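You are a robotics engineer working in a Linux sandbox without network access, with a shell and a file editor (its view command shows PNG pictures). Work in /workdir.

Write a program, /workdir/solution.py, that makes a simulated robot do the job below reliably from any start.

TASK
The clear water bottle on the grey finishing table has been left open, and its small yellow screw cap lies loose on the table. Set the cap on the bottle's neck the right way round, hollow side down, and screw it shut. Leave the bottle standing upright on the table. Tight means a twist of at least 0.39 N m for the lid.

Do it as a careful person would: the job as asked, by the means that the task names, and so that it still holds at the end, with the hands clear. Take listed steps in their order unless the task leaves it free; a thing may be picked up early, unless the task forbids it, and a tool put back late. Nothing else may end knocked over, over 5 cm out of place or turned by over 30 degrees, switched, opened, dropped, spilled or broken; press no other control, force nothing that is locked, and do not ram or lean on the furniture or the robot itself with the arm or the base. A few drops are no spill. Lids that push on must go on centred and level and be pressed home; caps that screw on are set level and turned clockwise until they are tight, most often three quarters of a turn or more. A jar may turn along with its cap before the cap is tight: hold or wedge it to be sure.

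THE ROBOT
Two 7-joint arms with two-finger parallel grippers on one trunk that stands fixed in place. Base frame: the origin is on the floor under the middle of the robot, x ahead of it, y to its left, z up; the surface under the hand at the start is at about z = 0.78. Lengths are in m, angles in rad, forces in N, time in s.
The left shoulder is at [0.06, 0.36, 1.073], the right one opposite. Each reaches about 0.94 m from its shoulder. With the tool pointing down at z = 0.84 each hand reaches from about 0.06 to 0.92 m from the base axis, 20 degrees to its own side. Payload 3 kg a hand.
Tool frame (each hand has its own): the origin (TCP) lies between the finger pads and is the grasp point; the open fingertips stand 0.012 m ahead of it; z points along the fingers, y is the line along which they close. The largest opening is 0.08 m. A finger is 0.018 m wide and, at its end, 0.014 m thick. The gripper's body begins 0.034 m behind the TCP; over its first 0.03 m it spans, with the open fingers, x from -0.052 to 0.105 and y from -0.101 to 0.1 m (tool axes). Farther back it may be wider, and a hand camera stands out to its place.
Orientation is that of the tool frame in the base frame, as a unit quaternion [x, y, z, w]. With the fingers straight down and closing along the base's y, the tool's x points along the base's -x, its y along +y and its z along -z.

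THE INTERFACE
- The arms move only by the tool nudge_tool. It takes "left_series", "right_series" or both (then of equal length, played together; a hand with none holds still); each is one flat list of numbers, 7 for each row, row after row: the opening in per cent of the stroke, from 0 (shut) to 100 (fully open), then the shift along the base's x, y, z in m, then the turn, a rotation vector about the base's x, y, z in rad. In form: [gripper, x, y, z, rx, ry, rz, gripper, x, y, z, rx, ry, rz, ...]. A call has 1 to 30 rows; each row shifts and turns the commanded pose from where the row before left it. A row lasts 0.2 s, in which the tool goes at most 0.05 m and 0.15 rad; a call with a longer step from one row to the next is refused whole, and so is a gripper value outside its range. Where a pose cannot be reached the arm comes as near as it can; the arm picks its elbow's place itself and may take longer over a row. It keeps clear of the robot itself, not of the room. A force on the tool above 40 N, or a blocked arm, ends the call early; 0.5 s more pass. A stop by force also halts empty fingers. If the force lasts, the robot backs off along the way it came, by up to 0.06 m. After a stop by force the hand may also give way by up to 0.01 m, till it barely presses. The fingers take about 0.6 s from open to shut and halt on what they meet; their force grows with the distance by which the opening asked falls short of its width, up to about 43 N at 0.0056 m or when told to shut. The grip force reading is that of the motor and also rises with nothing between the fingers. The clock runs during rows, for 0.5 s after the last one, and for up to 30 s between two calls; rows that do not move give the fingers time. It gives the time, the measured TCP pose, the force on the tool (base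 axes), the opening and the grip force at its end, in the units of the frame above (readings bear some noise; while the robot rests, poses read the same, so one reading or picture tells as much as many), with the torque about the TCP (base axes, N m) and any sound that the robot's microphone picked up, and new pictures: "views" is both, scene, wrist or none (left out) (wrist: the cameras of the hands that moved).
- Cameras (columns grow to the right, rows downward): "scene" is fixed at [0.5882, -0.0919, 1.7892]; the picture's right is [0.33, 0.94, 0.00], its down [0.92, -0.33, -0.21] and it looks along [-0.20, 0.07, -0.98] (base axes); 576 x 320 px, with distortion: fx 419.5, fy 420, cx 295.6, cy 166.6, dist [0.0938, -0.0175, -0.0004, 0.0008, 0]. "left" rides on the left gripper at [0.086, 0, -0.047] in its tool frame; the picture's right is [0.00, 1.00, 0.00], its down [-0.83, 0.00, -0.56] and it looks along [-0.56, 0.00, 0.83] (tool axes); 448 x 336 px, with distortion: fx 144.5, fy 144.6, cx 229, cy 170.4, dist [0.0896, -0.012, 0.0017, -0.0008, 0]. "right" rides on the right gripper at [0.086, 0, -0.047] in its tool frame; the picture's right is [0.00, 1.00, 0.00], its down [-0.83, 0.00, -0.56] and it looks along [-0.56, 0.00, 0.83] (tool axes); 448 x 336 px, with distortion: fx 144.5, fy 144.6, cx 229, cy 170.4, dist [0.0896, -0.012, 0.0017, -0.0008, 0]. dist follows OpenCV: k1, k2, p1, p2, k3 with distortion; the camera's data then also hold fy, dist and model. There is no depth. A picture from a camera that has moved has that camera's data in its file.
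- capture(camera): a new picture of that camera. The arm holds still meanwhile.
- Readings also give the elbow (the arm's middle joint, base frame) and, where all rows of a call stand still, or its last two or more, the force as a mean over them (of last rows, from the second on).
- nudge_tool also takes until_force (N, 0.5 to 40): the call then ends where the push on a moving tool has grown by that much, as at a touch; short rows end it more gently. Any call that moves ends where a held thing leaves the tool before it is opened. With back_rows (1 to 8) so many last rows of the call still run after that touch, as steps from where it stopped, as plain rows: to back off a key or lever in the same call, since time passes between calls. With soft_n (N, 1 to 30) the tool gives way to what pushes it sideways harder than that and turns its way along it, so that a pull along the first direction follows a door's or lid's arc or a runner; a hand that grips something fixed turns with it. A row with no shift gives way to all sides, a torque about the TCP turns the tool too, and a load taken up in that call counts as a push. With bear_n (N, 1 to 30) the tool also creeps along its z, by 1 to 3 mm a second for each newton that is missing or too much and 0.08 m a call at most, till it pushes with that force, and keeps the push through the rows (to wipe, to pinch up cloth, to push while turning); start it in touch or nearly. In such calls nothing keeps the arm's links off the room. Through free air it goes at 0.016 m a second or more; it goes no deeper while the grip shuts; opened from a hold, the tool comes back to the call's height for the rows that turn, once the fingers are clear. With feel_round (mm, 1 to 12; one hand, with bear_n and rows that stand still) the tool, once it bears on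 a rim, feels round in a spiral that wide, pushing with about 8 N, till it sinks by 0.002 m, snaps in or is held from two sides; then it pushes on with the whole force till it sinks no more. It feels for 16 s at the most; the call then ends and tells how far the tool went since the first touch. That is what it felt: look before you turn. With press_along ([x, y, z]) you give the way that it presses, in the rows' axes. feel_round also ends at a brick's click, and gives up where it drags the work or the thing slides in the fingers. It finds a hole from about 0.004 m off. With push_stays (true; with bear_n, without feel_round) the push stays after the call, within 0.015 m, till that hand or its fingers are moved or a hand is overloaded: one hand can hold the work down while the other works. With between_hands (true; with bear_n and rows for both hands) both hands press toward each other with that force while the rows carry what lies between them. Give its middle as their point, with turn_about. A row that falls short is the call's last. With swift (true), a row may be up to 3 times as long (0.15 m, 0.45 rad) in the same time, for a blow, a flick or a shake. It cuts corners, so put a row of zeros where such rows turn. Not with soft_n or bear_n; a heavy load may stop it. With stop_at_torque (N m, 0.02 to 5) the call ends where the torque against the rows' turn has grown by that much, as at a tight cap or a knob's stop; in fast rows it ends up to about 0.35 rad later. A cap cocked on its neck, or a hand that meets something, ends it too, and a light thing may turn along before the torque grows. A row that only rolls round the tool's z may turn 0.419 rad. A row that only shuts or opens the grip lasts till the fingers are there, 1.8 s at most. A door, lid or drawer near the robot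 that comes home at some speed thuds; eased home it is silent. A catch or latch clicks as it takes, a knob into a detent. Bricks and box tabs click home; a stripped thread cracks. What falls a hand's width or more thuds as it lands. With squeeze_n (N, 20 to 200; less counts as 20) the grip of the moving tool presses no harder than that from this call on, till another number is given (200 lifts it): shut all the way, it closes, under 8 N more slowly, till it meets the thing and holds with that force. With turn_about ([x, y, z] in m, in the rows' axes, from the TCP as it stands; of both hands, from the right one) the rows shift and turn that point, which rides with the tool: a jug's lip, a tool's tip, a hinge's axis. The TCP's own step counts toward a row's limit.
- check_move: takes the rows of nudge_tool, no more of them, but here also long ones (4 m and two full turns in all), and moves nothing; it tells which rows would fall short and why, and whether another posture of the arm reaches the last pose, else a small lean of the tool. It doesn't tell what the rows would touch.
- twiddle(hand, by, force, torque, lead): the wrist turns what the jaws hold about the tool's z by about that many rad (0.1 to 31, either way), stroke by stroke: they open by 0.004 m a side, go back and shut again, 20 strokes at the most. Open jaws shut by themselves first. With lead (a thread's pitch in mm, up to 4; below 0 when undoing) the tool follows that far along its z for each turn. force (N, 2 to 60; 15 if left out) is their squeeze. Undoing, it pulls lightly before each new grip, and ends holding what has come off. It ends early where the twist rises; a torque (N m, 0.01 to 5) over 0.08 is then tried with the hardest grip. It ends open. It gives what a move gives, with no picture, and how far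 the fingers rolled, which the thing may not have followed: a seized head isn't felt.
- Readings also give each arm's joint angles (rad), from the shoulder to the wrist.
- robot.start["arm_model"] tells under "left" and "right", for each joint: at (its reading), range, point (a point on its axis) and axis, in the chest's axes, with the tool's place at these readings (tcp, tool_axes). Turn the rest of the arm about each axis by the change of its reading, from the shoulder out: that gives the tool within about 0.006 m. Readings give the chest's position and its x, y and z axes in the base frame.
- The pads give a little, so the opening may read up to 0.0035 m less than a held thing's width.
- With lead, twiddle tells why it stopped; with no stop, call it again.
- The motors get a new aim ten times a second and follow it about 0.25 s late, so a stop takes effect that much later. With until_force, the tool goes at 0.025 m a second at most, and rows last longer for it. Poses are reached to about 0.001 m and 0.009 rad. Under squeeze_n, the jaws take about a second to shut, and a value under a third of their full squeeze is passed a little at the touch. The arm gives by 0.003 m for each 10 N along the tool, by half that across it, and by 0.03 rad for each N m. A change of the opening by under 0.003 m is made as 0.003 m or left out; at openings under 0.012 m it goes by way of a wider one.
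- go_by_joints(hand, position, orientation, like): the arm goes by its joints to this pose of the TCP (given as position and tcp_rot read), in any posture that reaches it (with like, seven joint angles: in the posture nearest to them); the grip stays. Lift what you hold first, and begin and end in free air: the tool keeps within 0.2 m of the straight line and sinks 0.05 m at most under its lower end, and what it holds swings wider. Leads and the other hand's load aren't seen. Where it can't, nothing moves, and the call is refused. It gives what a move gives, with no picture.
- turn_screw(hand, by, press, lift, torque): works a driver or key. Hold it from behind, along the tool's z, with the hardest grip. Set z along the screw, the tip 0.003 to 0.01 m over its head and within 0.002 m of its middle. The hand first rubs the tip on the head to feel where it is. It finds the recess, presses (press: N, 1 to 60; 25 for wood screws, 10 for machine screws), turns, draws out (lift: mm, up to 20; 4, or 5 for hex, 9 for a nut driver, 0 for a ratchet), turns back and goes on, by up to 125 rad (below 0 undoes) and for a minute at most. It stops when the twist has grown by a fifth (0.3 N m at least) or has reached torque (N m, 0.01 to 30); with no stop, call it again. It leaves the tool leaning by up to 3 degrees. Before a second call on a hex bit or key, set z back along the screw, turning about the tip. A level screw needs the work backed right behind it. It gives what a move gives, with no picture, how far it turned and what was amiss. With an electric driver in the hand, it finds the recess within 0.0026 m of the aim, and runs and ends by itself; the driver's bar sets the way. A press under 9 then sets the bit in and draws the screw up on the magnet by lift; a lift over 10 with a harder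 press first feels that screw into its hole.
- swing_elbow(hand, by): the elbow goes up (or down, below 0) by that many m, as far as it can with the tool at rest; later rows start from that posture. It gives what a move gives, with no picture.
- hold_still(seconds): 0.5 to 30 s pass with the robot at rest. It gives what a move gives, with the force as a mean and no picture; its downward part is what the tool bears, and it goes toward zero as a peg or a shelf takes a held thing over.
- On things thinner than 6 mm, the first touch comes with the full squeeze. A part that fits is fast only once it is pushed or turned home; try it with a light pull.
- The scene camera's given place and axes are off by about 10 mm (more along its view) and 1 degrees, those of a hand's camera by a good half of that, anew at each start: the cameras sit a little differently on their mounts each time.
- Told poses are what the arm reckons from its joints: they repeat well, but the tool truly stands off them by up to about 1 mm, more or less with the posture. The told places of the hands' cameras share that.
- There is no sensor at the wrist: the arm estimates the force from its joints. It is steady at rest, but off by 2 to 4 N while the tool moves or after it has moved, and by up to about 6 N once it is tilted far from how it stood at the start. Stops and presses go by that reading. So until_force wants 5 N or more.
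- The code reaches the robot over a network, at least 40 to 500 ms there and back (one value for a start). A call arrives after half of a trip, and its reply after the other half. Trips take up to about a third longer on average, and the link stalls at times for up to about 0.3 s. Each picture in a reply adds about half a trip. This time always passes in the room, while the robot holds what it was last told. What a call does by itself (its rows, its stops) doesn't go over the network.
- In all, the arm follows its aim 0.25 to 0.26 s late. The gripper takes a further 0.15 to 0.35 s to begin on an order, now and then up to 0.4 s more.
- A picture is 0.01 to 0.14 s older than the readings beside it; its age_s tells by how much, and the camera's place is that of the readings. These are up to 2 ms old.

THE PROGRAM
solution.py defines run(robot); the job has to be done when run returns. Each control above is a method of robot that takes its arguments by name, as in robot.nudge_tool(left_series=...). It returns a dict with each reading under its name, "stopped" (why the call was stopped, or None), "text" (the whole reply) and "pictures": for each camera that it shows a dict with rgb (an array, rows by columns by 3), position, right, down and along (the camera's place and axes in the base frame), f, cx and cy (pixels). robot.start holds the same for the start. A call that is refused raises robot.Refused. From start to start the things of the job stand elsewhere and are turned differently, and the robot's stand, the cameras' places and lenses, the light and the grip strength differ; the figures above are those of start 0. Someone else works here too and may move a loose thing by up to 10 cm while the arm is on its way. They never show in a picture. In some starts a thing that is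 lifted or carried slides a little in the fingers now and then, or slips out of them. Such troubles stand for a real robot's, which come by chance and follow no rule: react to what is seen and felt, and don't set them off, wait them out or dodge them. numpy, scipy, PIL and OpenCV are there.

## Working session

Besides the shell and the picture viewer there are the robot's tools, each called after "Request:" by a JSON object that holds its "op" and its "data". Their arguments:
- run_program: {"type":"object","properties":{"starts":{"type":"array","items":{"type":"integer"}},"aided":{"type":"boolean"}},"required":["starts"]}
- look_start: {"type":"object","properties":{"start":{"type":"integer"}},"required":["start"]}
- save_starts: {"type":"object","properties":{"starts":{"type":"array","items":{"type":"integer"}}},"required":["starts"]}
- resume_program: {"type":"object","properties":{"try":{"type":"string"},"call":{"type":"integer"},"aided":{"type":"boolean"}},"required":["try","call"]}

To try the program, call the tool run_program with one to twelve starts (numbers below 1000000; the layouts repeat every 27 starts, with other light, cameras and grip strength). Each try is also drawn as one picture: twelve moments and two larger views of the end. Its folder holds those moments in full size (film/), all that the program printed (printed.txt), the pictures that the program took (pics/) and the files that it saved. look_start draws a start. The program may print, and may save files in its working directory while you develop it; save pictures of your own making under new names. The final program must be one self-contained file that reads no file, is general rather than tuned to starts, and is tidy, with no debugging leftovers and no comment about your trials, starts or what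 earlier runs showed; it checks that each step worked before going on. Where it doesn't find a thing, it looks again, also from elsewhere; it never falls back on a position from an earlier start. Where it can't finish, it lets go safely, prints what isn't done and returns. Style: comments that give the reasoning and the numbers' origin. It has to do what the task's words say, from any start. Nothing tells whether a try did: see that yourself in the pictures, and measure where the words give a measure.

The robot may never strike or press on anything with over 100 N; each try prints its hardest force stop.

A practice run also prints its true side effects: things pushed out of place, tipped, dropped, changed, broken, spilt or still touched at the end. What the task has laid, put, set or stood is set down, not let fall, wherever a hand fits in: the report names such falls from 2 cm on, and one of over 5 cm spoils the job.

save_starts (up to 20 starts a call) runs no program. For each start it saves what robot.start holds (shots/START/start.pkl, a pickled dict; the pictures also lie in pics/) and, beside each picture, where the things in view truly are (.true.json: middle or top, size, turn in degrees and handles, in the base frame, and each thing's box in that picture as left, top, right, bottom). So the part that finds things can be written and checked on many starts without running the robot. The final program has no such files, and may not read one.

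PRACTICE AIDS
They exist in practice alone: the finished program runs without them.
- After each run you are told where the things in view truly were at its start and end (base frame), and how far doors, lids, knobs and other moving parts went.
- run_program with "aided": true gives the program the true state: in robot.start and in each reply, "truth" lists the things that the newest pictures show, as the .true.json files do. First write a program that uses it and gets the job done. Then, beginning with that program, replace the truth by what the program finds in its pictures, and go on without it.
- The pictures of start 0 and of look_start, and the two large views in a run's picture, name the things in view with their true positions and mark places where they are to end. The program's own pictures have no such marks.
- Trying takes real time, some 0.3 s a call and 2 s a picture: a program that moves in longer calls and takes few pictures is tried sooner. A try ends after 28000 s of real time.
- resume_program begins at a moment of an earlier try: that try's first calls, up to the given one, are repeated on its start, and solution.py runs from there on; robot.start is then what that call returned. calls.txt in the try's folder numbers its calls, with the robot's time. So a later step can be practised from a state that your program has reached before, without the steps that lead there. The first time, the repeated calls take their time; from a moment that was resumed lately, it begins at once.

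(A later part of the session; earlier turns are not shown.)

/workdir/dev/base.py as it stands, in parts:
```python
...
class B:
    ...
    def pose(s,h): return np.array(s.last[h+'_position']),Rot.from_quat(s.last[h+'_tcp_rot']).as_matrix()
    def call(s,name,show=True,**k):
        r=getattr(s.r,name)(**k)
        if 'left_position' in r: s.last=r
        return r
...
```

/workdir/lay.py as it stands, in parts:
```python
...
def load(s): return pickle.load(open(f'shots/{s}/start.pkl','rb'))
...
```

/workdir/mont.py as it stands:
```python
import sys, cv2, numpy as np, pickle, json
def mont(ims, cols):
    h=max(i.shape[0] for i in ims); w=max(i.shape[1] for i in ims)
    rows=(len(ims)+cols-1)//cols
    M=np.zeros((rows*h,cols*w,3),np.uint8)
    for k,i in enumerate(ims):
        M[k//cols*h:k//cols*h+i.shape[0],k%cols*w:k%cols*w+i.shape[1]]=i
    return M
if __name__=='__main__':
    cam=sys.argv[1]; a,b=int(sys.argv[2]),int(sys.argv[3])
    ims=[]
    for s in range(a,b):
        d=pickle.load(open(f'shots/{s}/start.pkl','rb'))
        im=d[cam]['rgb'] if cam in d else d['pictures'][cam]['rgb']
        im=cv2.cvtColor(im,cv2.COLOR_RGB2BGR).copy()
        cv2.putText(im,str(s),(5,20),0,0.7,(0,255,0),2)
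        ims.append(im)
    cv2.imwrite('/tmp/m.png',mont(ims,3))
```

```bash
cd /workdir/dev; ls ../runs/006_start4; cat > kin0.py <<'EOF'
import numpy as np
from scipy.spatial.transform import Rotation as Rot
class Chain:
    def __init__(s,start,h):
        m=start['arm_model'][h]; C=np.array(start['chest axes']).T; c=np.array(start['chest position'])
        s.at=np.array(m['at']); s.lo,s.hi=np.array(m['range']).T
        s.pt=np.array(m['point'])@C.T+c; s.ax=np.array(m['axis'])@C.T; s.ax/=np.linalg.norm(s.ax,axis=1)[:,None]
        s.tcp=C@np.array(m['tcp'])+c; s.R0=Rot.from_matrix(C@np.array(m['tool_axes']).T).as_matrix()
    def fk(s,q):
        R=np.eye(3); t=np.zeros(3); P=[];A=[]
        for i in range(7):
            P.append(R@s.pt[i]+t); A.append(R@s.ax[i])
            Ri=Rot.from_rotvec(s.ax[i]*(q[i]-s.at[i])).as_matrix()
            t=t+R@(s.pt[i]-Ri@s.pt[i]); R=R@Ri
        p=R@s.tcp+t; P=np.array(P);A=np.array(A)
        J=np.vstack([np.cross(A,p-P).T,A.T])
        return p,R@s.R0,J,P
    def track(s,q,p1,R1,n=30):
        q=np.array(q,float); p0,R0,_,_=s.fk(q); rv=Rot.from_matrix(R1@R0.T).as_rotvec()
        for k in range(1,n+1):
            pt=p0+(p1-p0)*k/n; Rt=Rot.from_rotvec(rv*k/n).as_matrix()@R0
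            for _ in range(3):
                p,R,J,_=s.fk(q); e=np.r_[pt-p,Rot.from_matrix(Rt@R.T).as_rotvec()]
                q=np.clip(q+J.T@np.linalg.solve(J@J.T+1e-5*np.eye(6),e),s.lo,s.hi)
        return q
EOF
python3 - <<'EOF'
import pickle,numpy as np
from kin0 import *
np.set_printoptions(precision=2,suppress=True,linewidth=200)
D=pickle.load(open('../runs/006_start4/log.pkl','rb'))
c=Chain(D['start'],'right')
for l in D['log']:
    q=c.track(l['q0'],l['p1'],l['R1']); p,R,J,P=c.fk(l['q1'])
    print('dt %.1f'%l['dt'],np.array(l['q1']),'diff',np.array(l['q1'])-q,'fkerr %.4f short %.3f'%(np.linalg.norm(p-l['p1']),np.linalg.norm(l['p']-l['p1'])),'elb',(P[3]-c.fk(q)[3][3]))
EOF
```

```text
calls.txt
film
film.png
log.pkl
pics
printed.txt
solution.py
dt 2.7 [-0.49 -0.21  0.41  2.31 -1.52  0.11  1.69] diff [-0.06 -0.    0.05  0.    0.01 -0.01 -0.  ] fkerr 0.0002 short 0.001 elb [ 0.  0. -0.]
dt 2.9 [-0.48 -0.21  0.4   2.31 -1.52  0.12  1.68] diff [ 0.  0. -0. -0. -0.  0.  0.] fkerr 0.0011 short 0.000 elb [ 0. -0.  0.]
dt 3.1 [-0.24  0.25  0.25  1.62 -2.01 -0.47  1.77] diff [ 0.03 -0.   -0.04  0.    0.02 -0.01 -0.02] fkerr 0.0006 short 0.001 elb [-0.  0.  0.]
dt 2.4 [ 1.02  0.31 -1.36  1.72 -1.92 -0.57  2.06] diff [ 0.14  0.09 -0.22  0.03  0.19 -0.07 -0.01] fkerr 0.0009 short 0.115 elb [ 0.    0.02 -0.01]
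dt 1.1 [ 1.22  0.32 -1.53  1.79 -1.92 -0.56  2.07] diff [ 0.    0.   -0.    0.    0.01 -0.   -0.  ] fkerr 0.0003 short 0.288 elb [ 0.  0. -0.]
dt 1.0 [ 1.3   0.33 -1.6   1.81 -1.92 -0.57  2.07] diff [-0.    0.01 -0.01  0.    0.01 -0.01 -0.  ] fkerr 0.0008 short 0.276 elb [ 0.  0. -0.]
dt 2.0 [ 2.62  0.1  -2.85  1.95 -2.23 -0.57  2.02] diff [ 0.66 -0.07 -0.58 -0.03 -0.19  0.    0.14] fkerr 0.0006 short 0.167 elb [-0.01 -0.03  0.  ]
dt 1.7 [ 2.61  0.13 -2.73  1.96 -2.22 -0.58  2.05] diff [-0.06  0.    0.06  0.    0.02 -0.01 -0.01] fkerr 0.0004 short 0.227 elb [-0.  0. -0.]
dt 0.9 [ 2.74  0.12 -2.85  1.95 -2.27 -0.57  2.07] diff [ 0.14 -0.01 -0.12 -0.01 -0.04  0.01  0.03] fkerr 0.0010 short 0.082 elb [ 0. -0.  0.]
dt 0.9 [ 2.74  0.1  -2.85  1.94 -2.27 -0.57  2.06] diff [-0. -0.  0. -0. -0.  0.  0.] fkerr 0.0003 short 0.078 elb [ 0.  0. -0.]
dt 0.9 [ 2.74  0.1  -2.85  1.94 -2.27 -0.57  2.06] diff [-0. -0.  0. -0. -0.  0.  0.] fkerr 0.0004 short 0.069 elb [ 0. -0. -0.]
dt 0.9 [ 2.73  0.1  -2.84  1.94 -2.29 -0.56  2.08] diff [ 0.01  0.   -0.01  0.    0.    0.    0.  ] fkerr 0.0005 short 0.048 elb [-0. -0.  0.]
dt 2.4 [ 1.35  0.46 -1.74  1.88 -1.82 -0.57  2.08] diff [-0.    0.02 -0.01  0.01  0.03 -0.02  0.01] fkerr 0.0011 short 0.043 elb [ 0.    0.01 -0.  ]
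dt 0.9 [ 1.32  0.51 -1.73  1.88 -1.75 -0.57  2.07] diff [-0.    0.01 -0.    0.    0.02 -0.01 -0.01] fkerr 0.0008 short 0.032 elb [ 0.  0. -0.]
dt 0.9 [ 1.32  0.5  -1.73  1.88 -1.75 -0.57  2.07] diff [-0. -0.  0. -0. -0. -0. -0.] fkerr 0.0008 short 0.030 elb [ 0. -0.  0.]
dt 0.9 [ 1.33  0.51 -1.74  1.89 -1.76 -0.58  2.08] diff [-0.    0.   -0.    0.    0.   -0.01  0.  ] fkerr 0.0010 short 0.206 elb [ 0.  0. -0.]
dt 1.3 [ 1.35  0.34 -1.71  1.89 -1.97 -0.57  2.07] diff [ 0.   -0.01  0.01 -0.   -0.03  0.01  0.02] fkerr 0.0008 short 0.107 elb [-0. -0.  0.]
dt 0.9 [ 1.38  0.27 -1.7   1.89 -2.06 -0.56  2.07] diff [ 0.01 -0.02  0.01 -0.   -0.03  0.01  0.02] fkerr 0.0008 short 0.095 elb [-0. -0.  0.]
dt 0.9 [ 1.37  0.27 -1.7   1.89 -2.06 -0.56  2.07] diff [ 0. -0.  0. -0. -0.  0. -0.] fkerr 0.0003 short 0.054 elb [-0. -0.  0.]
```

```bash
cd /workdir/dev
cat > e5.py <<'EOF'
import pickle
def run(robot):
    b=B(robot); V=[dict(p,cam=c) for c,p in robot.start['pictures'].items()]; Q=[robot.start]*3
    T={}
    for x,y,z in [(0.42,0.21,1.22),(0.66,0.21,1.2)]:
        d={h:np.array([x,s*y,z])-b.pose(h)[0] for h,s in(('left',1),('right',-1))}
        n=int(np.ceil(max(np.linalg.norm(v) for v in d.values())/0.04))
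        r=b.call('nudge_tool',views='wrist',**{h+'_series':[100,*map(float,d[h]/n),0,0,0]*n+[100,0,0,0,0,0,0] for h in d})
        if r['stopped']: print(r['stopped'])
        V+=[dict(p,cam=c) for c,p in r['pictures'].items()]; Q+=[r]*2
        for t in r['truth']: T[(t['name'],t['centre'][2])]=t
    pickle.dump(dict(views=V,reads=[{k:v for k,v in q.items() if k not in('pictures','truth')} for q in Q],truth=list(T.values())),open('survey.pkl','wb'))
EOF
cat base.py e5.py > ../solution.py
```

```text
(no output)
```

Request:
{"op": "run_program", "data": {"starts": [54,55,56,57,58,59,60,61,62], "aided": true}}

```text
start 54: the program ran to its end; ended at 4 s after 2 calls; force stops 0; side effects: none; picture: runs/007_start54/film.png
truly, at the start (base frame, m): water bottle middle [0.592, -0.098, 0.909], turned 159.0 degrees; statement stack middle [0.698, 0.107, 0.825], turned -90.0 degrees; statement stack middle [0.698, 0.107, 0.795], turned -94.0 degrees; drink flask middle [0.317, -0.127, 0.906], turned -94.0 degrees
truly, at the end (base frame, m): water bottle middle [0.592, -0.098, 0.909], turned 159.0 degrees; statement stack middle [0.698, 0.107, 0.825], turned -90.0 degrees; statement stack middle [0.698, 0.107, 0.795], turned -94.0 degrees

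start 55: the program ran to its end; ended at 5 s after 2 calls; force stops 0; side effects: none; picture: runs/007_start55/film.png
truly, at the start (base frame, m): water bottle middle [0.683, -0.132, 0.909], turned 131.0 degrees; drink flask middle [0.605, -0.058, 0.906], turned -133.0 degrees; lid middle [0.734, 0.154, 0.786], turned -133.0 degrees
truly, at the end (base frame, m): water bottle middle [0.683, -0.132, 0.909], turned 131.0 degrees; drink flask middle [0.605, -0.058, 0.906], turned -133.0 degrees; lid middle [0.734, 0.154, 0.786], turned -133.0 degrees

start 56: the program ran to its end; ended at 4 s after 2 calls; force stops 0; side effects: none; picture: runs/007_start56/film.png
truly, at the start (base frame, m): water bottle middle [0.706, -0.144, 0.909], turned -81.0 degrees; drink flask middle [0.559, 0.011, 0.906], turned -179.0 degrees
truly, at the end (base frame, m): water bottle middle [0.706, -0.144, 0.909], turned -81.0 degrees; drink flask middle [0.559, 0.011, 0.906], turned -179.0 degrees

start 57: the program ran to its end; ended at 4 s after 2 calls; force stops 0; side effects: none; picture: runs/007_start57/film.png
truly, at the start (base frame, m): water bottle middle [0.674, -0.098, 0.909], turned 31.0 degrees; drink flask middle [0.553, 0.122, 0.906], turned -132.0 degrees
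truly, at the end (base frame, m): water bottle middle [0.674, -0.098, 0.909], turned 31.0 degrees; drink flask middle [0.553, 0.122, 0.906], turned -132.0 degrees; lid middle [0.73, 0.191, 0.786], turned -132.0 degrees

start 58: the program ran to its end; ended at 5 s after 2 calls; force stops 0; side effects: none; picture: runs/007_start58/film.png
truly, at the start (base frame, m): water bottle middle [0.741, 0.046, 0.909], turned -168.0 degrees; drink flask middle [0.503, -0.071, 0.906], turned -87.0 degrees; lid middle [0.442, 0.16, 0.786], turned -87.0 degrees; statement stack middle [0.687, 0.262, 0.825], turned -83.0 degrees
truly, at the end (base frame, m): water bottle middle [0.741, 0.046, 0.909], turned -168.0 degrees; drink flask middle [0.503, -0.071, 0.906], turned -87.0 degrees; statement stack middle [0.687, 0.262, 0.825], turned -83.0 degrees; statement stack middle [0.687, 0.262, 0.795], turned -87.0 degrees

start 59: the program ran to its end; ended at 6 s after 2 calls; force stops 0; side effects: none; picture: runs/007_start59/film.png
truly, at the start (base frame, m): water bottle middle [0.573, 0.003, 0.909], turned 98.0 degrees; drink flask middle [0.422, -0.055, 0.906], turned -96.0 degrees; statement stack middle [0.724, 0.176, 0.825], turned -92.0 degrees
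truly, at the end (base frame, m): water bottle middle [0.573, 0.003, 0.909], turned 98.0 degrees; statement stack middle [0.724, 0.176, 0.825], turned -92.0 degrees; statement stack middle [0.724, 0.176, 0.795], turned -96.0 degrees; drink flask middle [0.422, -0.055, 0.906], turned -96.0 degrees

start 60: the program ran to its end; ended at 5 s after 2 calls; force stops 0; side effects: none; picture: runs/007_start60/film.png
truly, at the start (base frame, m): water bottle middle [0.864, 0.055, 0.909], turned 18.0 degrees; drink flask middle [0.542, 0.326, 0.906], turned -139.0 degrees
truly, at the end (base frame, m): water bottle middle [0.864, 0.055, 0.909], turned 18.0 degrees; drink flask middle [0.542, 0.326, 0.906], turned -139.0 degrees

start 61: the program ran to its end; ended at 4 s after 2 calls; force stops 0; side effects: none; picture: runs/007_start61/film.png
truly, at the start (base frame, m): water bottle middle [0.633, -0.305, 0.909], turned 91.0 degrees; drink flask middle [0.683, 0.042, 0.906], turned 177.0 degrees
truly, at the end (base frame, m): water bottle middle [0.633, -0.305, 0.909], turned 91.0 degrees; drink flask middle [0.683, 0.042, 0.906], turned 177.0 degrees

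start 62: the program ran to its end; ended at 6 s after 2 calls; force stops 0; side effects: none; picture: runs/007_start62/film.png
truly, at the start (base frame, m): water bottle middle [0.582, 0.002, 0.909], turned -25.0 degrees; drink flask middle [0.668, 0.146, 0.906], turned -173.0 degrees
truly, at the end (base frame, m): water bottle middle [0.582, 0.002, 0.909], turned -25.0 degrees; drink flask middle [0.668, 0.146, 0.906], turned -173.0 degrees
```

Request:
{"op": "run_program", "data": {"starts": [63,64,65,66,67,68,69,70,71], "aided": true}}

```text
start 63: the program ran to its end; ended at 5 s after 2 calls; force stops 0; side effects: none; picture: runs/008_start63/film.png
truly, at the start (base frame, m): water bottle middle [0.707, -0.202, 0.909], turned 118.0 degrees; drink flask middle [0.688, 0.044, 0.906], turned -176.0 degrees
truly, at the end (base frame, m): water bottle middle [0.707, -0.202, 0.909], turned 118.0 degrees; drink flask middle [0.688, 0.044, 0.906], turned -176.0 degrees

start 64: the program ran to its end; ended at 4 s after 2 calls; force stops 0; side effects: none; picture: runs/008_start64/film.png
truly, at the start (base frame, m): water bottle middle [0.673, -0.13, 0.909], turned -120.0 degrees; drink flask middle [0.597, 0.095, 0.906], turned -140.0 degrees
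truly, at the end (base frame, m): water bottle middle [0.673, -0.13, 0.909], turned -120.0 degrees; drink flask middle [0.597, 0.095, 0.906], turned -140.0 degrees; lid middle [0.79, 0.129, 0.786], turned -140.0 degrees

start 65: the program ran to its end; ended at 5 s after 2 calls; force stops 0; side effects: none; picture: runs/008_start65/film.png
truly, at the start (base frame, m): water bottle middle [0.839, -0.155, 0.909], turned 2.0 degrees; drink flask middle [0.468, -0.202, 0.906], turned -94.0 degrees; statement stack middle [0.692, 0.144, 0.825], turned -90.0 degrees
truly, at the end (base frame, m): water bottle middle [0.839, -0.155, 0.909], turned 2.0 degrees; drink flask middle [0.468, -0.202, 0.906], turned -94.0 degrees; statement stack middle [0.692, 0.144, 0.825], turned -90.0 degrees; statement stack middle [0.692, 0.144, 0.795], turned -94.0 degrees

start 66: the program ran to its end; ended at 4 s after 2 calls; force stops 0; side effects: none; picture: runs/008_start66/film.png
truly, at the start (base frame, m): water bottle middle [0.855, -0.043, 0.909], turned 91.0 degrees; drink flask middle [0.639, 0.233, 0.906], turned -141.0 degrees
truly, at the end (base frame, m): water bottle middle [0.855, -0.043, 0.909], turned 91.0 degrees; drink flask middle [0.639, 0.233, 0.906], turned -141.0 degrees; lid middle [0.795, 0.31, 0.786], turned -141.0 degrees

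start 67: the program ran to its end; ended at 5 s after 2 calls; force stops 0; side effects: none; picture: runs/008_start67/film.png
truly, at the start (base frame, m): water bottle middle [0.69, 0.188, 0.909], turned 79.0 degrees; drink flask middle [0.475, 0.456, 0.906], turned -134.0 degrees
truly, at the end (base frame, m): water bottle middle [0.69, 0.188, 0.909], turned 79.0 degrees; drink flask middle [0.475, 0.456, 0.906], turned -134.0 degrees

start 68: the program ran to its end; ended at 5 s after 2 calls; force stops 0; side effects: none; picture: runs/008_start68/film.png
truly, at the start (base frame, m): water bottle middle [0.761, -0.095, 0.909], turned 145.0 degrees; drink flask middle [0.559, 0.133, 0.906], turned -129.0 degrees
truly, at the end (base frame, m): water bottle middle [0.761, -0.095, 0.909], turned 145.0 degrees; drink flask middle [0.559, 0.133, 0.906], turned -129.0 degrees; lid middle [0.732, 0.213, 0.786], turned -129.0 degrees

start 69: the program ran to its end; ended at 6 s after 2 calls; force stops 0; side effects: none; picture: runs/008_start69/film.png
truly, at the start (base frame, m): water bottle middle [0.787, -0.191, 0.909], turned 16.0 degrees; statement stack middle [0.73, 0.016, 0.825], turned -80.0 degrees; statement stack middle [0.73, 0.016, 0.795], turned -84.0 degrees; drink flask middle [0.614, -0.257, 0.906], turned -84.0 degrees
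truly, at the end (base frame, m): water bottle middle [0.787, -0.191, 0.909], turned 16.0 degrees; drink flask middle [0.614, -0.257, 0.906], turned -84.0 degrees; statement stack middle [0.73, 0.016, 0.825], turned -80.0 degrees

start 70: the program ran to its end; ended at 5 s after 2 calls; force stops 0; side effects: none; picture: runs/008_start70/film.png
truly, at the start (base frame, m): water bottle middle [0.601, -0.101, 0.909], turned -31.0 degrees; drink flask middle [0.664, 0.127, 0.906], turned 178.0 degrees
truly, at the end (base frame, m): water bottle middle [0.601, -0.101, 0.909], turned -31.0 degrees; drink flask middle [0.664, 0.127, 0.906], turned 178.0 degrees

start 71: the program ran to its end; ended at 5 s after 2 calls; force stops 0; side effects: none; picture: runs/008_start71/film.png
truly, at the start (base frame, m): water bottle middle [0.819, -0.171, 0.909], turned -154.0 degrees; drink flask middle [0.713, 0.012, 0.906], turned -129.0 degrees
truly, at the end (base frame, m): water bottle middle [0.819, -0.171, 0.909], turned -154.0 degrees; drink flask middle [0.713, 0.012, 0.906], turned -129.0 degrees; lid middle [0.715, 0.231, 0.786], turned -129.0 degrees
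```

Request:
{"op": "run_program", "data": {"starts": [72,73,74,75,76,77,78,79,80], "aided": true}}

```text
start 72: the program ran to its end; ended at 4 s after 2 calls; force stops 0; side effects: none; picture: runs/009_start72/film.png
truly, at the start (base frame, m): water bottle middle [0.763, 0.016, 0.909], turned 179.0 degrees; drink flask middle [0.334, -0.054, 0.906], turned -91.0 degrees
truly, at the end (base frame, m): water bottle middle [0.763, 0.016, 0.909], turned 179.0 degrees; statement stack middle [0.696, 0.2, 0.825], turned -87.0 degrees; statement stack middle [0.696, 0.2, 0.795], turned -91.0 degrees

start 73: the program ran to its end; ended at 4 s after 2 calls; force stops 0; side effects: none; picture: runs/009_start73/film.png
truly, at the start (base frame, m): water bottle middle [0.605, -0.158, 0.909], turned -62.0 degrees; drink flask middle [0.353, -0.079, 0.906], turned -92.0 degrees; statement stack middle [0.692, 0.168, 0.825], turned -88.0 degrees; lid middle [0.439, 0.088, 0.786], turned -92.0 degrees; statement stack middle [0.692, 0.168, 0.795], turned -92.0 degrees
truly, at the end (base frame, m): water bottle middle [0.605, -0.158, 0.909], turned -62.0 degrees; statement stack middle [0.692, 0.168, 0.825], turned -88.0 degrees; statement stack middle [0.692, 0.168, 0.795], turned -92.0 degrees

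start 74: the program ran to its end; ended at 5 s after 2 calls; force stops 0; side effects: none; picture: runs/009_start74/film.png
truly, at the start (base frame, m): water bottle middle [0.425, 0.01, 0.909], turned -14.0 degrees; drink flask middle [0.309, -0.064, 0.906], turned -89.0 degrees
truly, at the end (base frame, m): water bottle middle [0.425, 0.01, 0.909], turned -14.0 degrees; statement stack middle [0.675, 0.201, 0.825], turned -85.0 degrees; statement stack middle [0.675, 0.201, 0.795], turned -89.0 degrees

start 75: the program ran to its end; ended at 4 s after 2 calls; force stops 0; side effects: none; picture: runs/009_start75/film.png
truly, at the start (base frame, m): water bottle middle [0.763, -0.091, 0.909], turned -25.0 degrees; statement stack middle [0.681, 0.153, 0.825], turned -89.0 degrees; statement stack middle [0.681, 0.153, 0.795], turned -93.0 degrees
truly, at the end (base frame, m): water bottle middle [0.763, -0.091, 0.909], turned -25.0 degrees; statement stack middle [0.681, 0.153, 0.825], turned -89.0 degrees; statement stack middle [0.681, 0.153, 0.795], turned -93.0 degrees

start 76: the program ran to its end; ended at 4 s after 2 calls; force stops 0; side effects: none; picture: runs/009_start76/film.png
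truly, at the start (base frame, m): water bottle middle [0.728, -0.167, 0.909], turned 170.0 degrees; drink flask middle [0.637, -0.012, 0.906], turned -177.0 degrees
truly, at the end (base frame, m): water bottle middle [0.728, -0.167, 0.909], turned 170.0 degrees; drink flask middle [0.637, -0.012, 0.906], turned -177.0 degrees

start 77: the program ran to its end; ended at 5 s after 2 calls; force stops 0; side effects: none; picture: runs/009_start77/film.png
truly, at the start (base frame, m): water bottle middle [0.777, -0.125, 0.909], turned 163.0 degrees; drink flask middle [0.443, -0.205, 0.906], turned -85.0 degrees; statement stack middle [0.701, 0.077, 0.825], turned -81.0 degrees; statement stack middle [0.701, 0.077, 0.795], turned -85.0 degrees; lid middle [0.459, -0.033, 0.786], turned -85.0 degrees
truly, at the end (base frame, m): water bottle middle [0.777, -0.125, 0.909], turned 163.0 degrees; drink flask middle [0.443, -0.205, 0.906], turned -85.0 degrees; statement stack middle [0.701, 0.077, 0.825], turned -81.0 degrees; statement stack middle [0.701, 0.077, 0.795], turned -85.0 degrees

start 78: the program ran to its end; ended at 5 s after 2 calls; force stops 0; side effects: none; picture: runs/009_start78/film.png
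truly, at the start (base frame, m): water bottle middle [0.718, -0.093, 0.909], turned 7.0 degrees; drink flask middle [0.658, 0.185, 0.906], turned -178.0 degrees
truly, at the end (base frame, m): water bottle middle [0.718, -0.093, 0.909], turned 7.0 degrees; drink flask middle [0.658, 0.185, 0.906], turned -178.0 degrees

start 79: the program ran to its end; ended at 5 s after 2 calls; force stops 0; side effects: none; picture: runs/009_start79/film.png
truly, at the start (base frame, m): water bottle middle [0.567, -0.288, 0.909], turned 125.0 degrees; drink flask middle [0.62, 0.025, 0.906], turned -177.0 degrees
truly, at the end (base frame, m): water bottle middle [0.567, -0.288, 0.909], turned 125.0 degrees; drink flask middle [0.62, 0.025, 0.906], turned -177.0 degrees

start 80: the program ran to its end; ended at 6 s after 2 calls; force stops 0; side effects: none; picture: runs/009_start80/film.png
truly, at the start (base frame, m): water bottle middle [0.662, -0.199, 0.909], turned -37.0 degrees; drink flask middle [0.404, -0.098, 0.906], turned -91.0 degrees
truly, at the end (base frame, m): water bottle middle [0.662, -0.199, 0.909], turned -37.0 degrees; statement stack middle [0.671, 0.16, 0.825], turned -87.0 degrees; statement stack middle [0.671, 0.16, 0.795], turned -91.0 degrees; drink flask middle [0.404, -0.098, 0.906], turned -91.0 degrees
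```

```bash
cd /workdir/dev
mkdir -p ../src; cat > ../src/p0_head.py <<'EOF'
"""Screw the loose yellow cap onto the clear water bottle."""
import cv2
import numpy as np
from scipy import ndimage, sparse
from scipy.optimize import least_squares
from scipy.spatial.transform import Rotation

HANDS = ("left", "right")
UP = np.array([0.0, 0.0, 1.0])

TABLE = 0.78
CAP_R, CAP_H = 0.016, 0.013
BOTTLE_R, BOTTLE_H = 0.0375, 0.258
RING_R, RING_Z = 0.0155, TABLE + 0.2445
LABEL_Z = (TABLE + 0.085, TABLE + 0.15)
FLASK_R, FLASK_H = 0.038, 0.252
FLASK_PROFILE = ((0.01, 0.030), (0.05, 0.031), (0.10, 0.028), (0.16, 0.034), (0.21, 0.020), (0.245, 0.019))
CLUTTER_H = 0.06

CELL = 0.002
GRID_X, GRID_Y = np.arange(0.15, 1.10, CELL), np.arange(-0.65, 0.80, CELL)


def unit(v):
    return v / np.linalg.norm(v, axis=-1, keepdims=True)


def at(xy, z):
    return np.array([xy[0], xy[1], z], float)


def turn(rotvec):
    return Rotation.from_rotvec(rotvec).as_matrix()


def turn_between(a, b):
    return Rotation.from_matrix(b @ np.swapaxes(a, -1, -2)).as_rotvec()

EOF
cat > ../src/p1_eyes.py <<'EOF'

class View:
    def __init__(self, camera, picture):
        self.camera = camera
        self.told_place = np.array(picture["position"], float)
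        self.told_axes = Rotation.from_matrix(np.array([picture[k] for k in ("right", "down", "along")]).T).as_matrix()
        self.focal = np.array([picture["f"], picture.get("fy", picture["f"])], float)
        self.middle = np.array([picture["cx"], picture["cy"]], float)
        self.dist = np.array(picture.get("dist", np.zeros(5)), float)
        self.correct(np.zeros(6))
        rgb = np.asarray(picture["rgb"], np.float32)[..., :3]
        self.size = np.array(rgb.shape[1::-1])
        self.glare = rgb.min(2) > 249
        top = rgb.max(2)
        grey = (top - rgb.min(2) < 0.25 * top) & (top >= np.percentile(top, 60)) & (top < 250)
        cast = np.median(rgb[grey], axis=0) if grey.any() else np.ones(3, np.float32)
        self.rgb = rgb * (cast.mean() / cast)
        r, g, b = np.moveaxis(self.rgb, 2, 0)
        self.yellow = np.minimum(r, g) - b
        self.level = self.rgb.max(2) + 15
        self.purple = (np.minimum(r, b) - g > 0.08 * self.level) & (b - g > 0.2 * self.level)
        self.green = (g - np.maximum(r, b)) / self.level

    def correct(self, mount):
        self.place = self.told_place + self.told_axes @ mount[:3]
        self.axes = self.told_axes @ turn(mount[3:])

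    def project(self, points):
        c = (points - self.place) @ self.axes
        depth = np.maximum(c[..., 2], 1e-3)
        x, y = c[..., 0] / depth, c[..., 1] / depth
        r2 = np.minimum(x * x + y * y, 5.0)
        k1, k2, p1, p2, k3 = self.dist
        radial = 1 + r2 * (k1 + r2 * (k2 + r2 * k3))
        u = x * radial + 2 * p1 * x * y + p2 * (r2 + 2 * x * x)
        v = y * radial + 2 * p2 * x * y + p1 * (r2 + 2 * y * y)
        uv = np.stack([u, v], -1) * self.focal + self.middle
        return np.where(c[..., 2:] > 1e-3, uv, -1e4)

    def on_plane(self, uv, z):
        matrix = np.array([[self.focal[0], 0, self.middle[0]], [0, self.focal[1], self.middle[1]], [0, 0, 1]])
        x, y = cv2.undistortPoints(np.array(uv, float).reshape(1, 1, 2), matrix, self.dist).ravel()
        ray = self.axes @ [x, y, 1]
        return self.place + ray * (z - self.place[2]) / min(ray[2], -1e-6)

    def shows(self, uv, border=0):
        return np.all((uv >= border) & (uv <= self.size - 1 - border), axis=-1)

    def sample(self, image, uv):
        uv = np.clip(uv, -1e4, 1e4).astype(np.float32)
        flat = uv if uv.ndim == 3 else uv.reshape(1, -1, 2)
        return cv2.remap(image.astype(np.float32), flat, None, cv2.INTER_LINEAR).reshape(uv.shape[:-1])

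    def grid_pixels(self, z, step=1):
        x, y = np.meshgrid(GRID_X[::step], GRID_Y[::step], indexing="ij")
        return self.project(np.stack([x, y, np.full_like(x, z)], -1))


def circle(centre, radius, count=48, axis=UP):
    a = unit(np.cross(axis, [1.0, 0, 0] if abs(axis[0]) < 0.9 else [0, 1.0, 0]))
    angle = np.arange(count)[:, None] * 2 * np.pi / count
    return centre + radius * (np.cos(angle) * a + np.sin(angle) * np.cross(axis, a))


def band(inner, outer, cell=CELL):
    n = int(np.ceil(outer / cell))
    r = cell * np.hypot(*np.mgrid[-n:n + 1, -n:n + 1])
    kernel = ((r >= inner) & (r <= outer)).astype(np.float32)
    return kernel / kernel.sum()


def peaks(score, least, count=4, step=1):
    score, found = score.copy(), []
    while len(found) < count and score.max() > least:
        i, j = np.unravel_index(score.argmax(), score.shape)
        found.append((np.array([GRID_X[i * step], GRID_Y[j * step]]), float(score[i, j])))
        n = int(0.04 / (CELL * step))
        score[max(i - n, 0):i + n + 1, max(j - n, 0):j + n + 1] = -np.inf
    return found


def pooled(findings, reach=0.03):
    groups = []
    for xy, score in sorted(findings, key=lambda f: -f[1]):
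        group = next((g for g in groups if np.linalg.norm(g[0][0] - xy) < reach), None)
        if group is None:
            groups.append([(xy, score)])
        else:
            group.append((xy, score))
    merged = [(np.average([xy for xy, _ in g], axis=0, weights=[s * s for _, s in g]), sum(s for _, s in g))
              for g in groups]
    return sorted(merged, key=lambda f: -f[1])


def spot_caps(view):
    tint = view.yellow / view.level
    count, labels, stats, middles = cv2.connectedComponentsWithStats((tint > 0.2).astype(np.uint8))
    found = []
    for k in range(1, count):
        if stats[k, 4] < 6:
            continue
        place = view.on_plane(middles[k], TABLE + CAP_H / 2)
        if not (GRID_X[0] < place[0] < GRID_X[-1] and GRID_Y[0] < place[1] < GRID_Y[-1]):
            continue
        outline = view.project(np.vstack([circle(place + s * CAP_H / 2 * UP, CAP_R, 24) for s in (-1, 1)]))
        expected = cv2.contourArea(cv2.convexHull(outline.astype(np.float32)))
        blob = np.argwhere(labels == k)
        solid = stats[k, 4] / max(cv2.contourArea(cv2.convexHull(blob.astype(np.float32))), 1)
        if 0.4 < stats[k, 4] / max(expected, 1) < 1.7 and solid > 0.85 and view.shows(outline).all():
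            found.append((place[:2], float(np.percentile(tint[labels == k], 75))))
    return found


def spot_rings(view):
    uv = view.grid_pixels(RING_Z)
    tint = view.sample(np.clip(view.yellow / view.level, 0, 0.4), uv)
    on = cv2.filter2D(tint, -1, band(RING_R - 0.003, RING_R + 0.002))
    inside = cv2.filter2D(tint, -1, band(0, RING_R - 0.008))
    outside = cv2.filter2D(tint, -1, band(RING_R + 0.007, RING_R + 0.014))
    return peaks(np.where(view.shows(uv, 4), on - 0.7 * inside - 1.5 * outside, 0), 0.025)


def spot_flask(views):
    step, votes = 2, 0
    for view in views:
        hits = [cv2.filter2D(view.sample(view.purple, view.grid_pixels(TABLE + h, step)), -1,
                             band(0.6 * r, r, CELL * step)) for h, r in FLASK_PROFILE]
        votes = votes + np.mean(hits, axis=0) ** 2 * (0.3 if view.camera == "scene" else 1)
    found = peaks(cv2.GaussianBlur(votes, (0, 0), 1), 0.25, 1, step)
    return found[0][0] if found else None


def bare_table(views, beside):
    x, y = np.meshgrid(GRID_X, GRID_Y, indexing="ij")
    seeds = np.zeros(x.shape, bool)
    for xy in beside:
        seeds |= np.abs(np.hypot(x - xy[0], y - xy[1]) - 0.05) < 0.01
    yes, seen = np.zeros(x.shape), np.zeros(x.shape)
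    for view in views:
        smooth = cv2.GaussianBlur(view.rgb, (0, 0), 1.2)
        light = np.log(smooth.mean(2) + 10)
        slope = np.hypot(cv2.Sobel(light, -1, 1, 0), cv2.Sobel(light, -1, 0, 1)) / 8
        calm = (slope < 0.014) & (np.ptp(smooth, axis=2) < 0.13 * smooth.max(2)) & ~view.glare
        calm = cv2.morphologyEx(calm.astype(np.uint8), cv2.MORPH_OPEN, np.ones((3, 3), np.uint8))
        labels = cv2.connectedComponents(calm, connectivity=4)[1]
        uv = view.grid_pixels(TABLE)
        inside = view.shows(uv, 2)
        col, row = np.round(uv[inside]).astype(int).T
        under = np.zeros(x.shape, int)
        under[inside] = labels[row, col]
        count = np.bincount(under[seeds], minlength=2)
        count[0] = 0
        if count.max() < 100:
            continue
        table = (labels == count.argmax()).astype(np.uint8)
        table = cv2.dilate(cv2.morphologyEx(table, cv2.MORPH_CLOSE, np.ones((5, 5), np.uint8)), np.ones((3, 3), np.uint8))
        yes[inside] += table[row, col]
        seen += inside
        seeds |= yes >= 2
    return (yes >= 2) | (yes > 0.4 * seen)

EOF
cat > ld.py <<'EOF'
import glob,pickle,numpy as np,sys,os
sys.path.insert(0,'/workdir')
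from mont import mont
src=''.join(open(f).read() for f in sorted(glob.glob('/workdir/src/p*.py')))
exec(compile(src,'sol','exec'),globals())
np.set_printoptions(precision=3,suppress=True,linewidth=200)
def survey(s):
    D=pickle.load(open(glob.glob(f'/workdir/runs/00[789]_start{s}/survey.pkl')[0],'rb'))
    D['T']={t['name']:t for t in D['truth']}
    return D
EOF
cat > t1.py <<'EOF'
from ld import *
import json,time
L=json.load(open('../layouts.json')); ims=[]
for s in range(54,81):
    D=survey(s); t0=time.time(); V=[View(p['cam'],p) for p in D['views']]; T=D['T']
    caps=pooled(sum([spot_caps(v) for v in V],[])); rings=pooled(sum([spot_rings(v) for v in V],[])); f=spot_flask(V)
    b=np.array(T['water bottle']['centre'][:2]); c=np.array(T['lid']['centre'][:2] if 'lid' in T else L[str(s%27)]['c'])
    bare=bare_table([v for v in V if v.camera!='scene'],[caps[0][0],f])
    print(s,'cap',caps[0][0]-c,[round(x[1],2) for x in caps[:3]],'ring',rings[0][0]-b,[round(x[1],2) for x in rings[:3]],'flask',f-T['drink flask']['centre'][:2],'%.1fs'%(time.time()-t0))
    im=np.dstack([bare*200]*3).astype(np.uint8)
    px=lambda p:(int((p[1]-GRID_Y[0])/CELL),int((p[0]-GRID_X[0])/CELL))
    cv2.circle(im,px(b),19,(255,0,0),2);cv2.circle(im,px(f),19,(255,0,255),2);cv2.circle(im,px(c),8,(0,200,255),2)
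    for t in D['truth']:
        if t['name'].startswith('state'):
            R=turn(UP*np.radians(t['yaw']))[:2,:2]; P=[px(np.array(t['centre'][:2])+R@np.array([a*.105,bb*.1485])) for a,bb in((1,1),(1,-1),(-1,-1),(-1,1))]
            cv2.polylines(im,[np.array(P)],True,(0,0,255),2)
    cv2.putText(im,str(s%27),(5,50),0,2,(0,255,0),3)
    ims.append(cv2.resize(im,None,fx=.42,fy=.42,interpolation=cv2.INTER_AREA))
cv2.imwrite('/tmp/m.png',mont(ims,5))
EOF
python3 t1.py
```

```text
54 cap [0.003 0.002] [1.88] ring [0.004 0.004] [0.66, 0.06, 0.05] flask [0.005 0.017] 1.4s
55 cap [-0.006 -0.002] [2.56, 0.25] ring [-0.006  0.007] [0.7, 0.08, 0.07] flask [-0.003  0.004] 1.3s
56 cap [0.01  0.002] [1.38, 0.45, 0.27] ring [ 0.006 -0.007] [0.43, 0.09, 0.07] flask [-0.001 -0.005] 1.3s
57 cap [-0.002 -0.001] [2.05, 0.26] ring [-0.002  0.011] [0.52, 0.1, 0.06] flask [0.001 0.004] 1.3s
58 cap [0.003 0.003] [2.03] ring [0.007 0.006] [0.5, 0.11, 0.06] flask [-0.001  0.005] 1.4s
59 cap [-0.001 -0.002] [1.41] ring [-0.001 -0.004] [0.88, 0.07, 0.06] flask [ 0.    -0.003] 1.2s
60 cap [-0.005  0.012] [1.25, 0.28] ring [-0.002  0.002] [0.18, 0.09, 0.04] flask [-0.004  0.008] 1.2s
61 cap [-0.    -0.007] [2.05, 0.26] ring [-0.002 -0.004] [0.57, 0.06, 0.05] flask [-0.005 -0.004] 1.3s
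62 cap [-0.003 -0.016] [1.4] ring [-0.008  0.002] [1.14, 0.13, 0.05] flask [-0.006 -0.004] 1.3s
63 cap [ 0.002 -0.002] [2.18, 0.25] ring [-0.005 -0.006] [0.43, 0.06, 0.06] flask [-0.002 -0.002] 1.3s
64 cap [0.003 0.   ] [2.06, 0.26, 0.23] ring [0.004 0.001] [0.6, 0.13, 0.06] flask [ 0.001 -0.001] 1.3s
65 cap [-0.003  0.   ] [1.37, 0.25] ring [-0.007 -0.01 ] [0.28, 0.08, 0.08] flask [-0.002  0.   ] 1.2s
66 cap [0.001 0.001] [2.74] ring [-0.003  0.005] [0.49, 0.08, 0.08] flask [0.003 0.001] 1.2s
67 cap [0.009 0.013] [0.97] ring [0.001 0.005] [0.25, 0.07, 0.05] flask [0.007 0.006] 1.2s
68 cap [-0.003  0.01 ] [2.27, 0.35] ring [0.003 0.003] [0.66, 0.07, 0.06] flask [-0.001  0.009] 1.2s
69 cap [0.009 0.003] [2.58, 0.4, 0.29] ring [-0.003  0.001] [0.58, 0.06, 0.05] flask [ 0.    -0.005] 1.1s
70 cap [0.056 0.043] [0.45, 0.3] ring [0.002 0.002] [0.57, 0.07, 0.06] flask [0.002 0.003] 1.1s
71 cap [ 0.001 -0.005] [2.08, 0.3] ring [ 0.005 -0.007] [0.26, 0.21, 0.11] flask [ 0.005 -0.006] 1.1s
72 cap [-0.004 -0.001] [2.1] ring [-0.004 -0.003] [0.43, 0.06, 0.06] flask [-0.004  0.004] 1.1s
73 cap [-0.001  0.005] [1.62, 0.36, 0.29] ring [0.004 0.009] [0.59, 0.06, 0.05] flask [0.001 0.001] 1.2s
74 cap [-0.009  0.003] [0.96, 0.35, 0.29] ring [-0.004 -0.001] [0.33, 0.06, 0.05] flask [-0.003  0.006] 1.2s
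75 cap [0.001 0.019] [1.78] ring [-0.004  0.002] [0.42, 0.06, 0.06] flask [-0.004  0.008] 1.2s
76 cap [-0.009  0.007] [2.47] ring [-0.012 -0.013] [0.26, 0.22, 0.07] flask [0.001 0.006] 1.1s
77 cap [-0.011 -0.01 ] [1.79, 0.34, 0.34] ring [ 0.001 -0.013] [0.35, 0.1, 0.06] flask [-0.005 -0.013] 1.2s
78 cap [ 0.004 -0.006] [1.67] ring [-0.    -0.006] [0.69, 0.07, 0.04] flask [0.    0.005] 1.1s
79 cap [-0.013 -0.002] [2.6] ring [ 0.003 -0.002] [0.7, 0.06, 0.06] flask [ 0.006 -0.007] 1.2s
80 cap [-0.    -0.001] [1.58, 0.42, 0.28] ring [-0.004 -0.002] [0.34, 0.06, 0.06] flask [-0.002  0.   ] 1.2s
```

View /tmp/m.png

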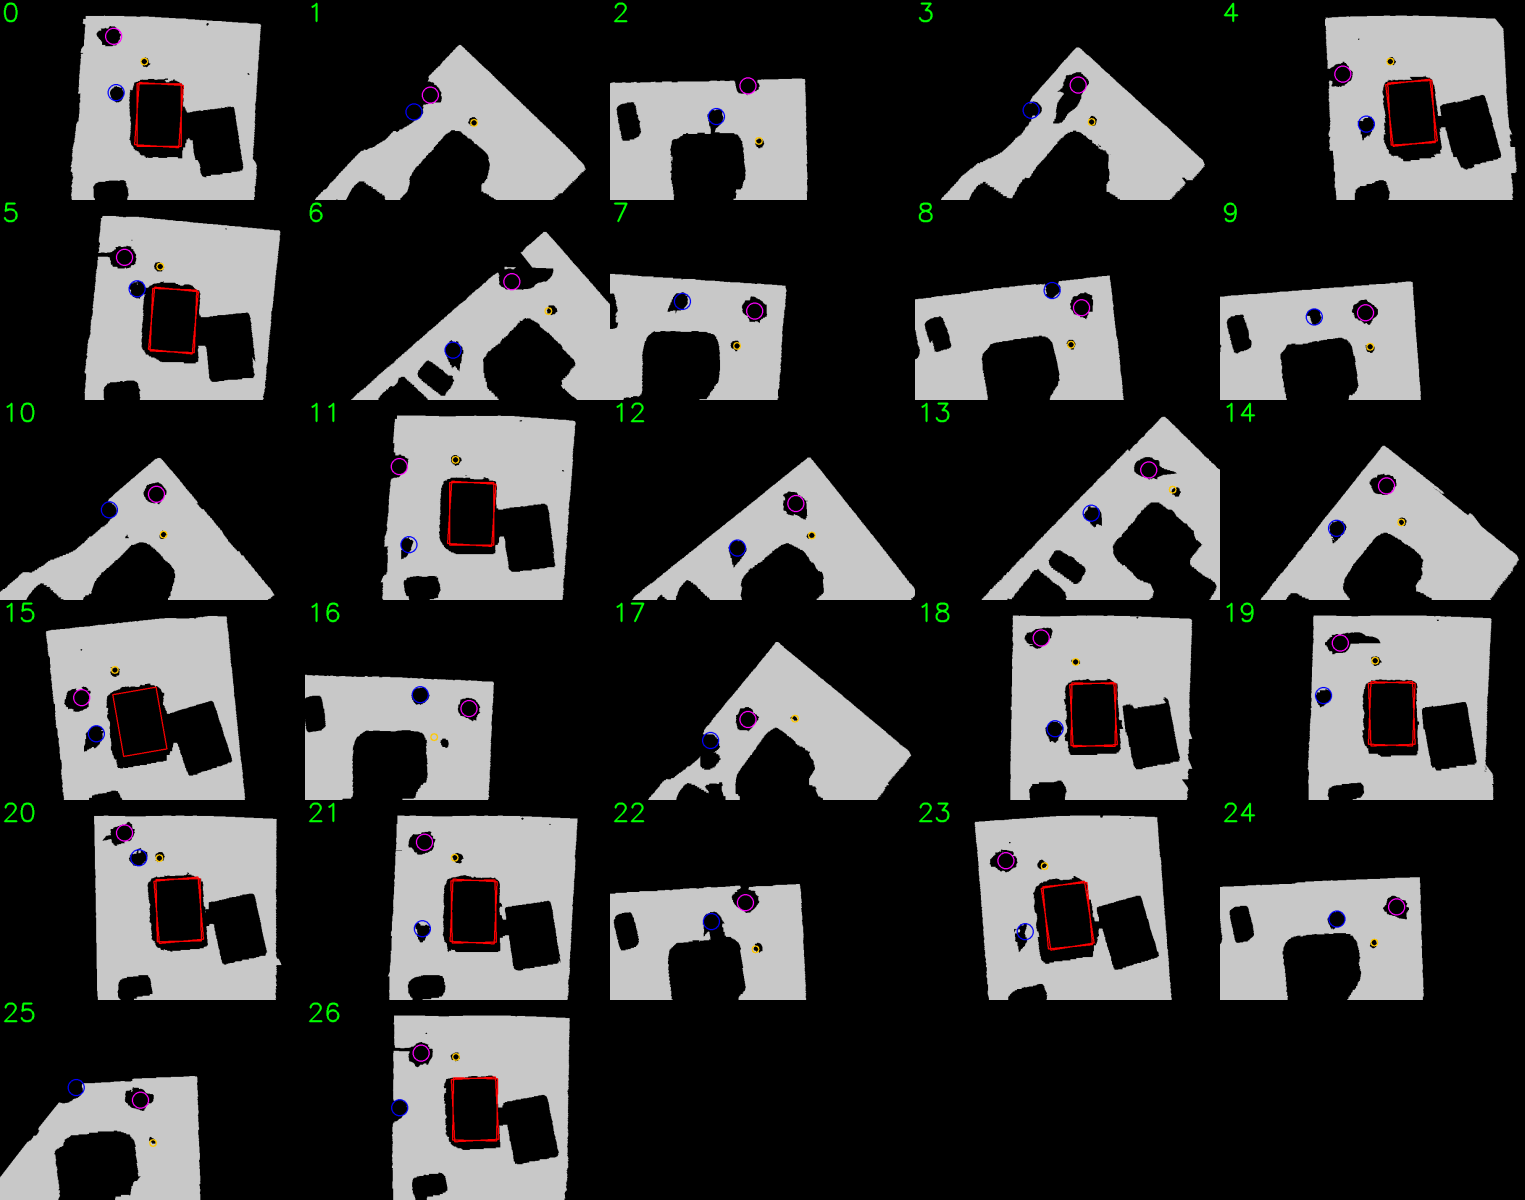

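```bash
cd /workdir/dev; cat > t2.py <<'EOF'
from ld import *
ims=[]
for s,c in [(70,(0.859,0.009)),(67,(0.585,0.59)),(74,(0.41,0.109))]:
    D=survey(s); V=[View(p['cam'],p) for p in D['views']]
    for v,p in zip(V,D['views']):
        uv=v.project(at(c,0.787)); x,y=np.round(uv).astype(int)
        im=cv2.getRectSubPix(p['rgb'],(30,30),(float(x),float(y)))[...,::-1]
        ims.append(cv2.resize(im,None,fx=6,fy=6,interpolation=cv2.INTER_NEAREST))
        t=(v.yellow/v.level)[max(y-10,0):y+10,max(x-10,0):x+10]
        print(s,v.camera,uv,t.max() if t.size else None,(t>0.2).sum(),spot_caps(v))
cv2.imwrite('/tmp/m.png',mont(ims,7))
EOF
python3 t2.py
```

```text
70 scene [211.039 134.578] 0.57028854 17 [(array([0.858, 0.009]), 0.4520112872123718)]
70 right [288.84  170.004] 0.3045386 16 []
70 left [188.263 183.741] 0.26364386 15 []
70 right [275.553 204.862] 0.25198022 18 []
70 left [186.601 205.149] 0.28108373 13 []
70 right [288.459 163.776] 0.3658337 32 [(array([0.828, 0.007]), 0.299225389957428)]
70 left [174.517 164.002] 0.27719232 19 []
67 scene [158.263 330.391] None 0 []
67 right [387.244 135.449] 0.5059427 109 [(array([0.579, 0.589]), 0.38618308305740356)]
67 left [250.963 163.636] 0.2737697 32 [(array([0.588, 0.595]), 0.26082170009613037)]
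67 right [472.316 151.899] None 0 []
67 left [334.834 153.031] -0.010326918 0 []
67 right [571.755  63.911] None 0 []
67 left [384.5    67.935] 0.48039696 182 [(array([0.592, 0.591]), 0.32698580622673035)]
74 scene [283.112 314.246] 0.6075781 152 [(array([ 0.514, -0.499]), 0.3468007445335388)]
74 right [373.806  22.081] 0.18452847 0 []
74 left [141.822  63.603] 0.56824774 175 [(array([0.417, 0.111]), 0.5325244665145874)]
74 right [341.314  98.245] 0.071444325 0 []
74 left [194.933 100.743] 0.4548442 114 [(array([0.417, 0.111]), 0.4320135712623596), (array([ 0.517, -0.2  ]), 0.2920948266983032)]
74 right [413.829 -58.048] 0.15053014 0 []
74 left [170.99  -52.909] 0.36206546 34 []
```

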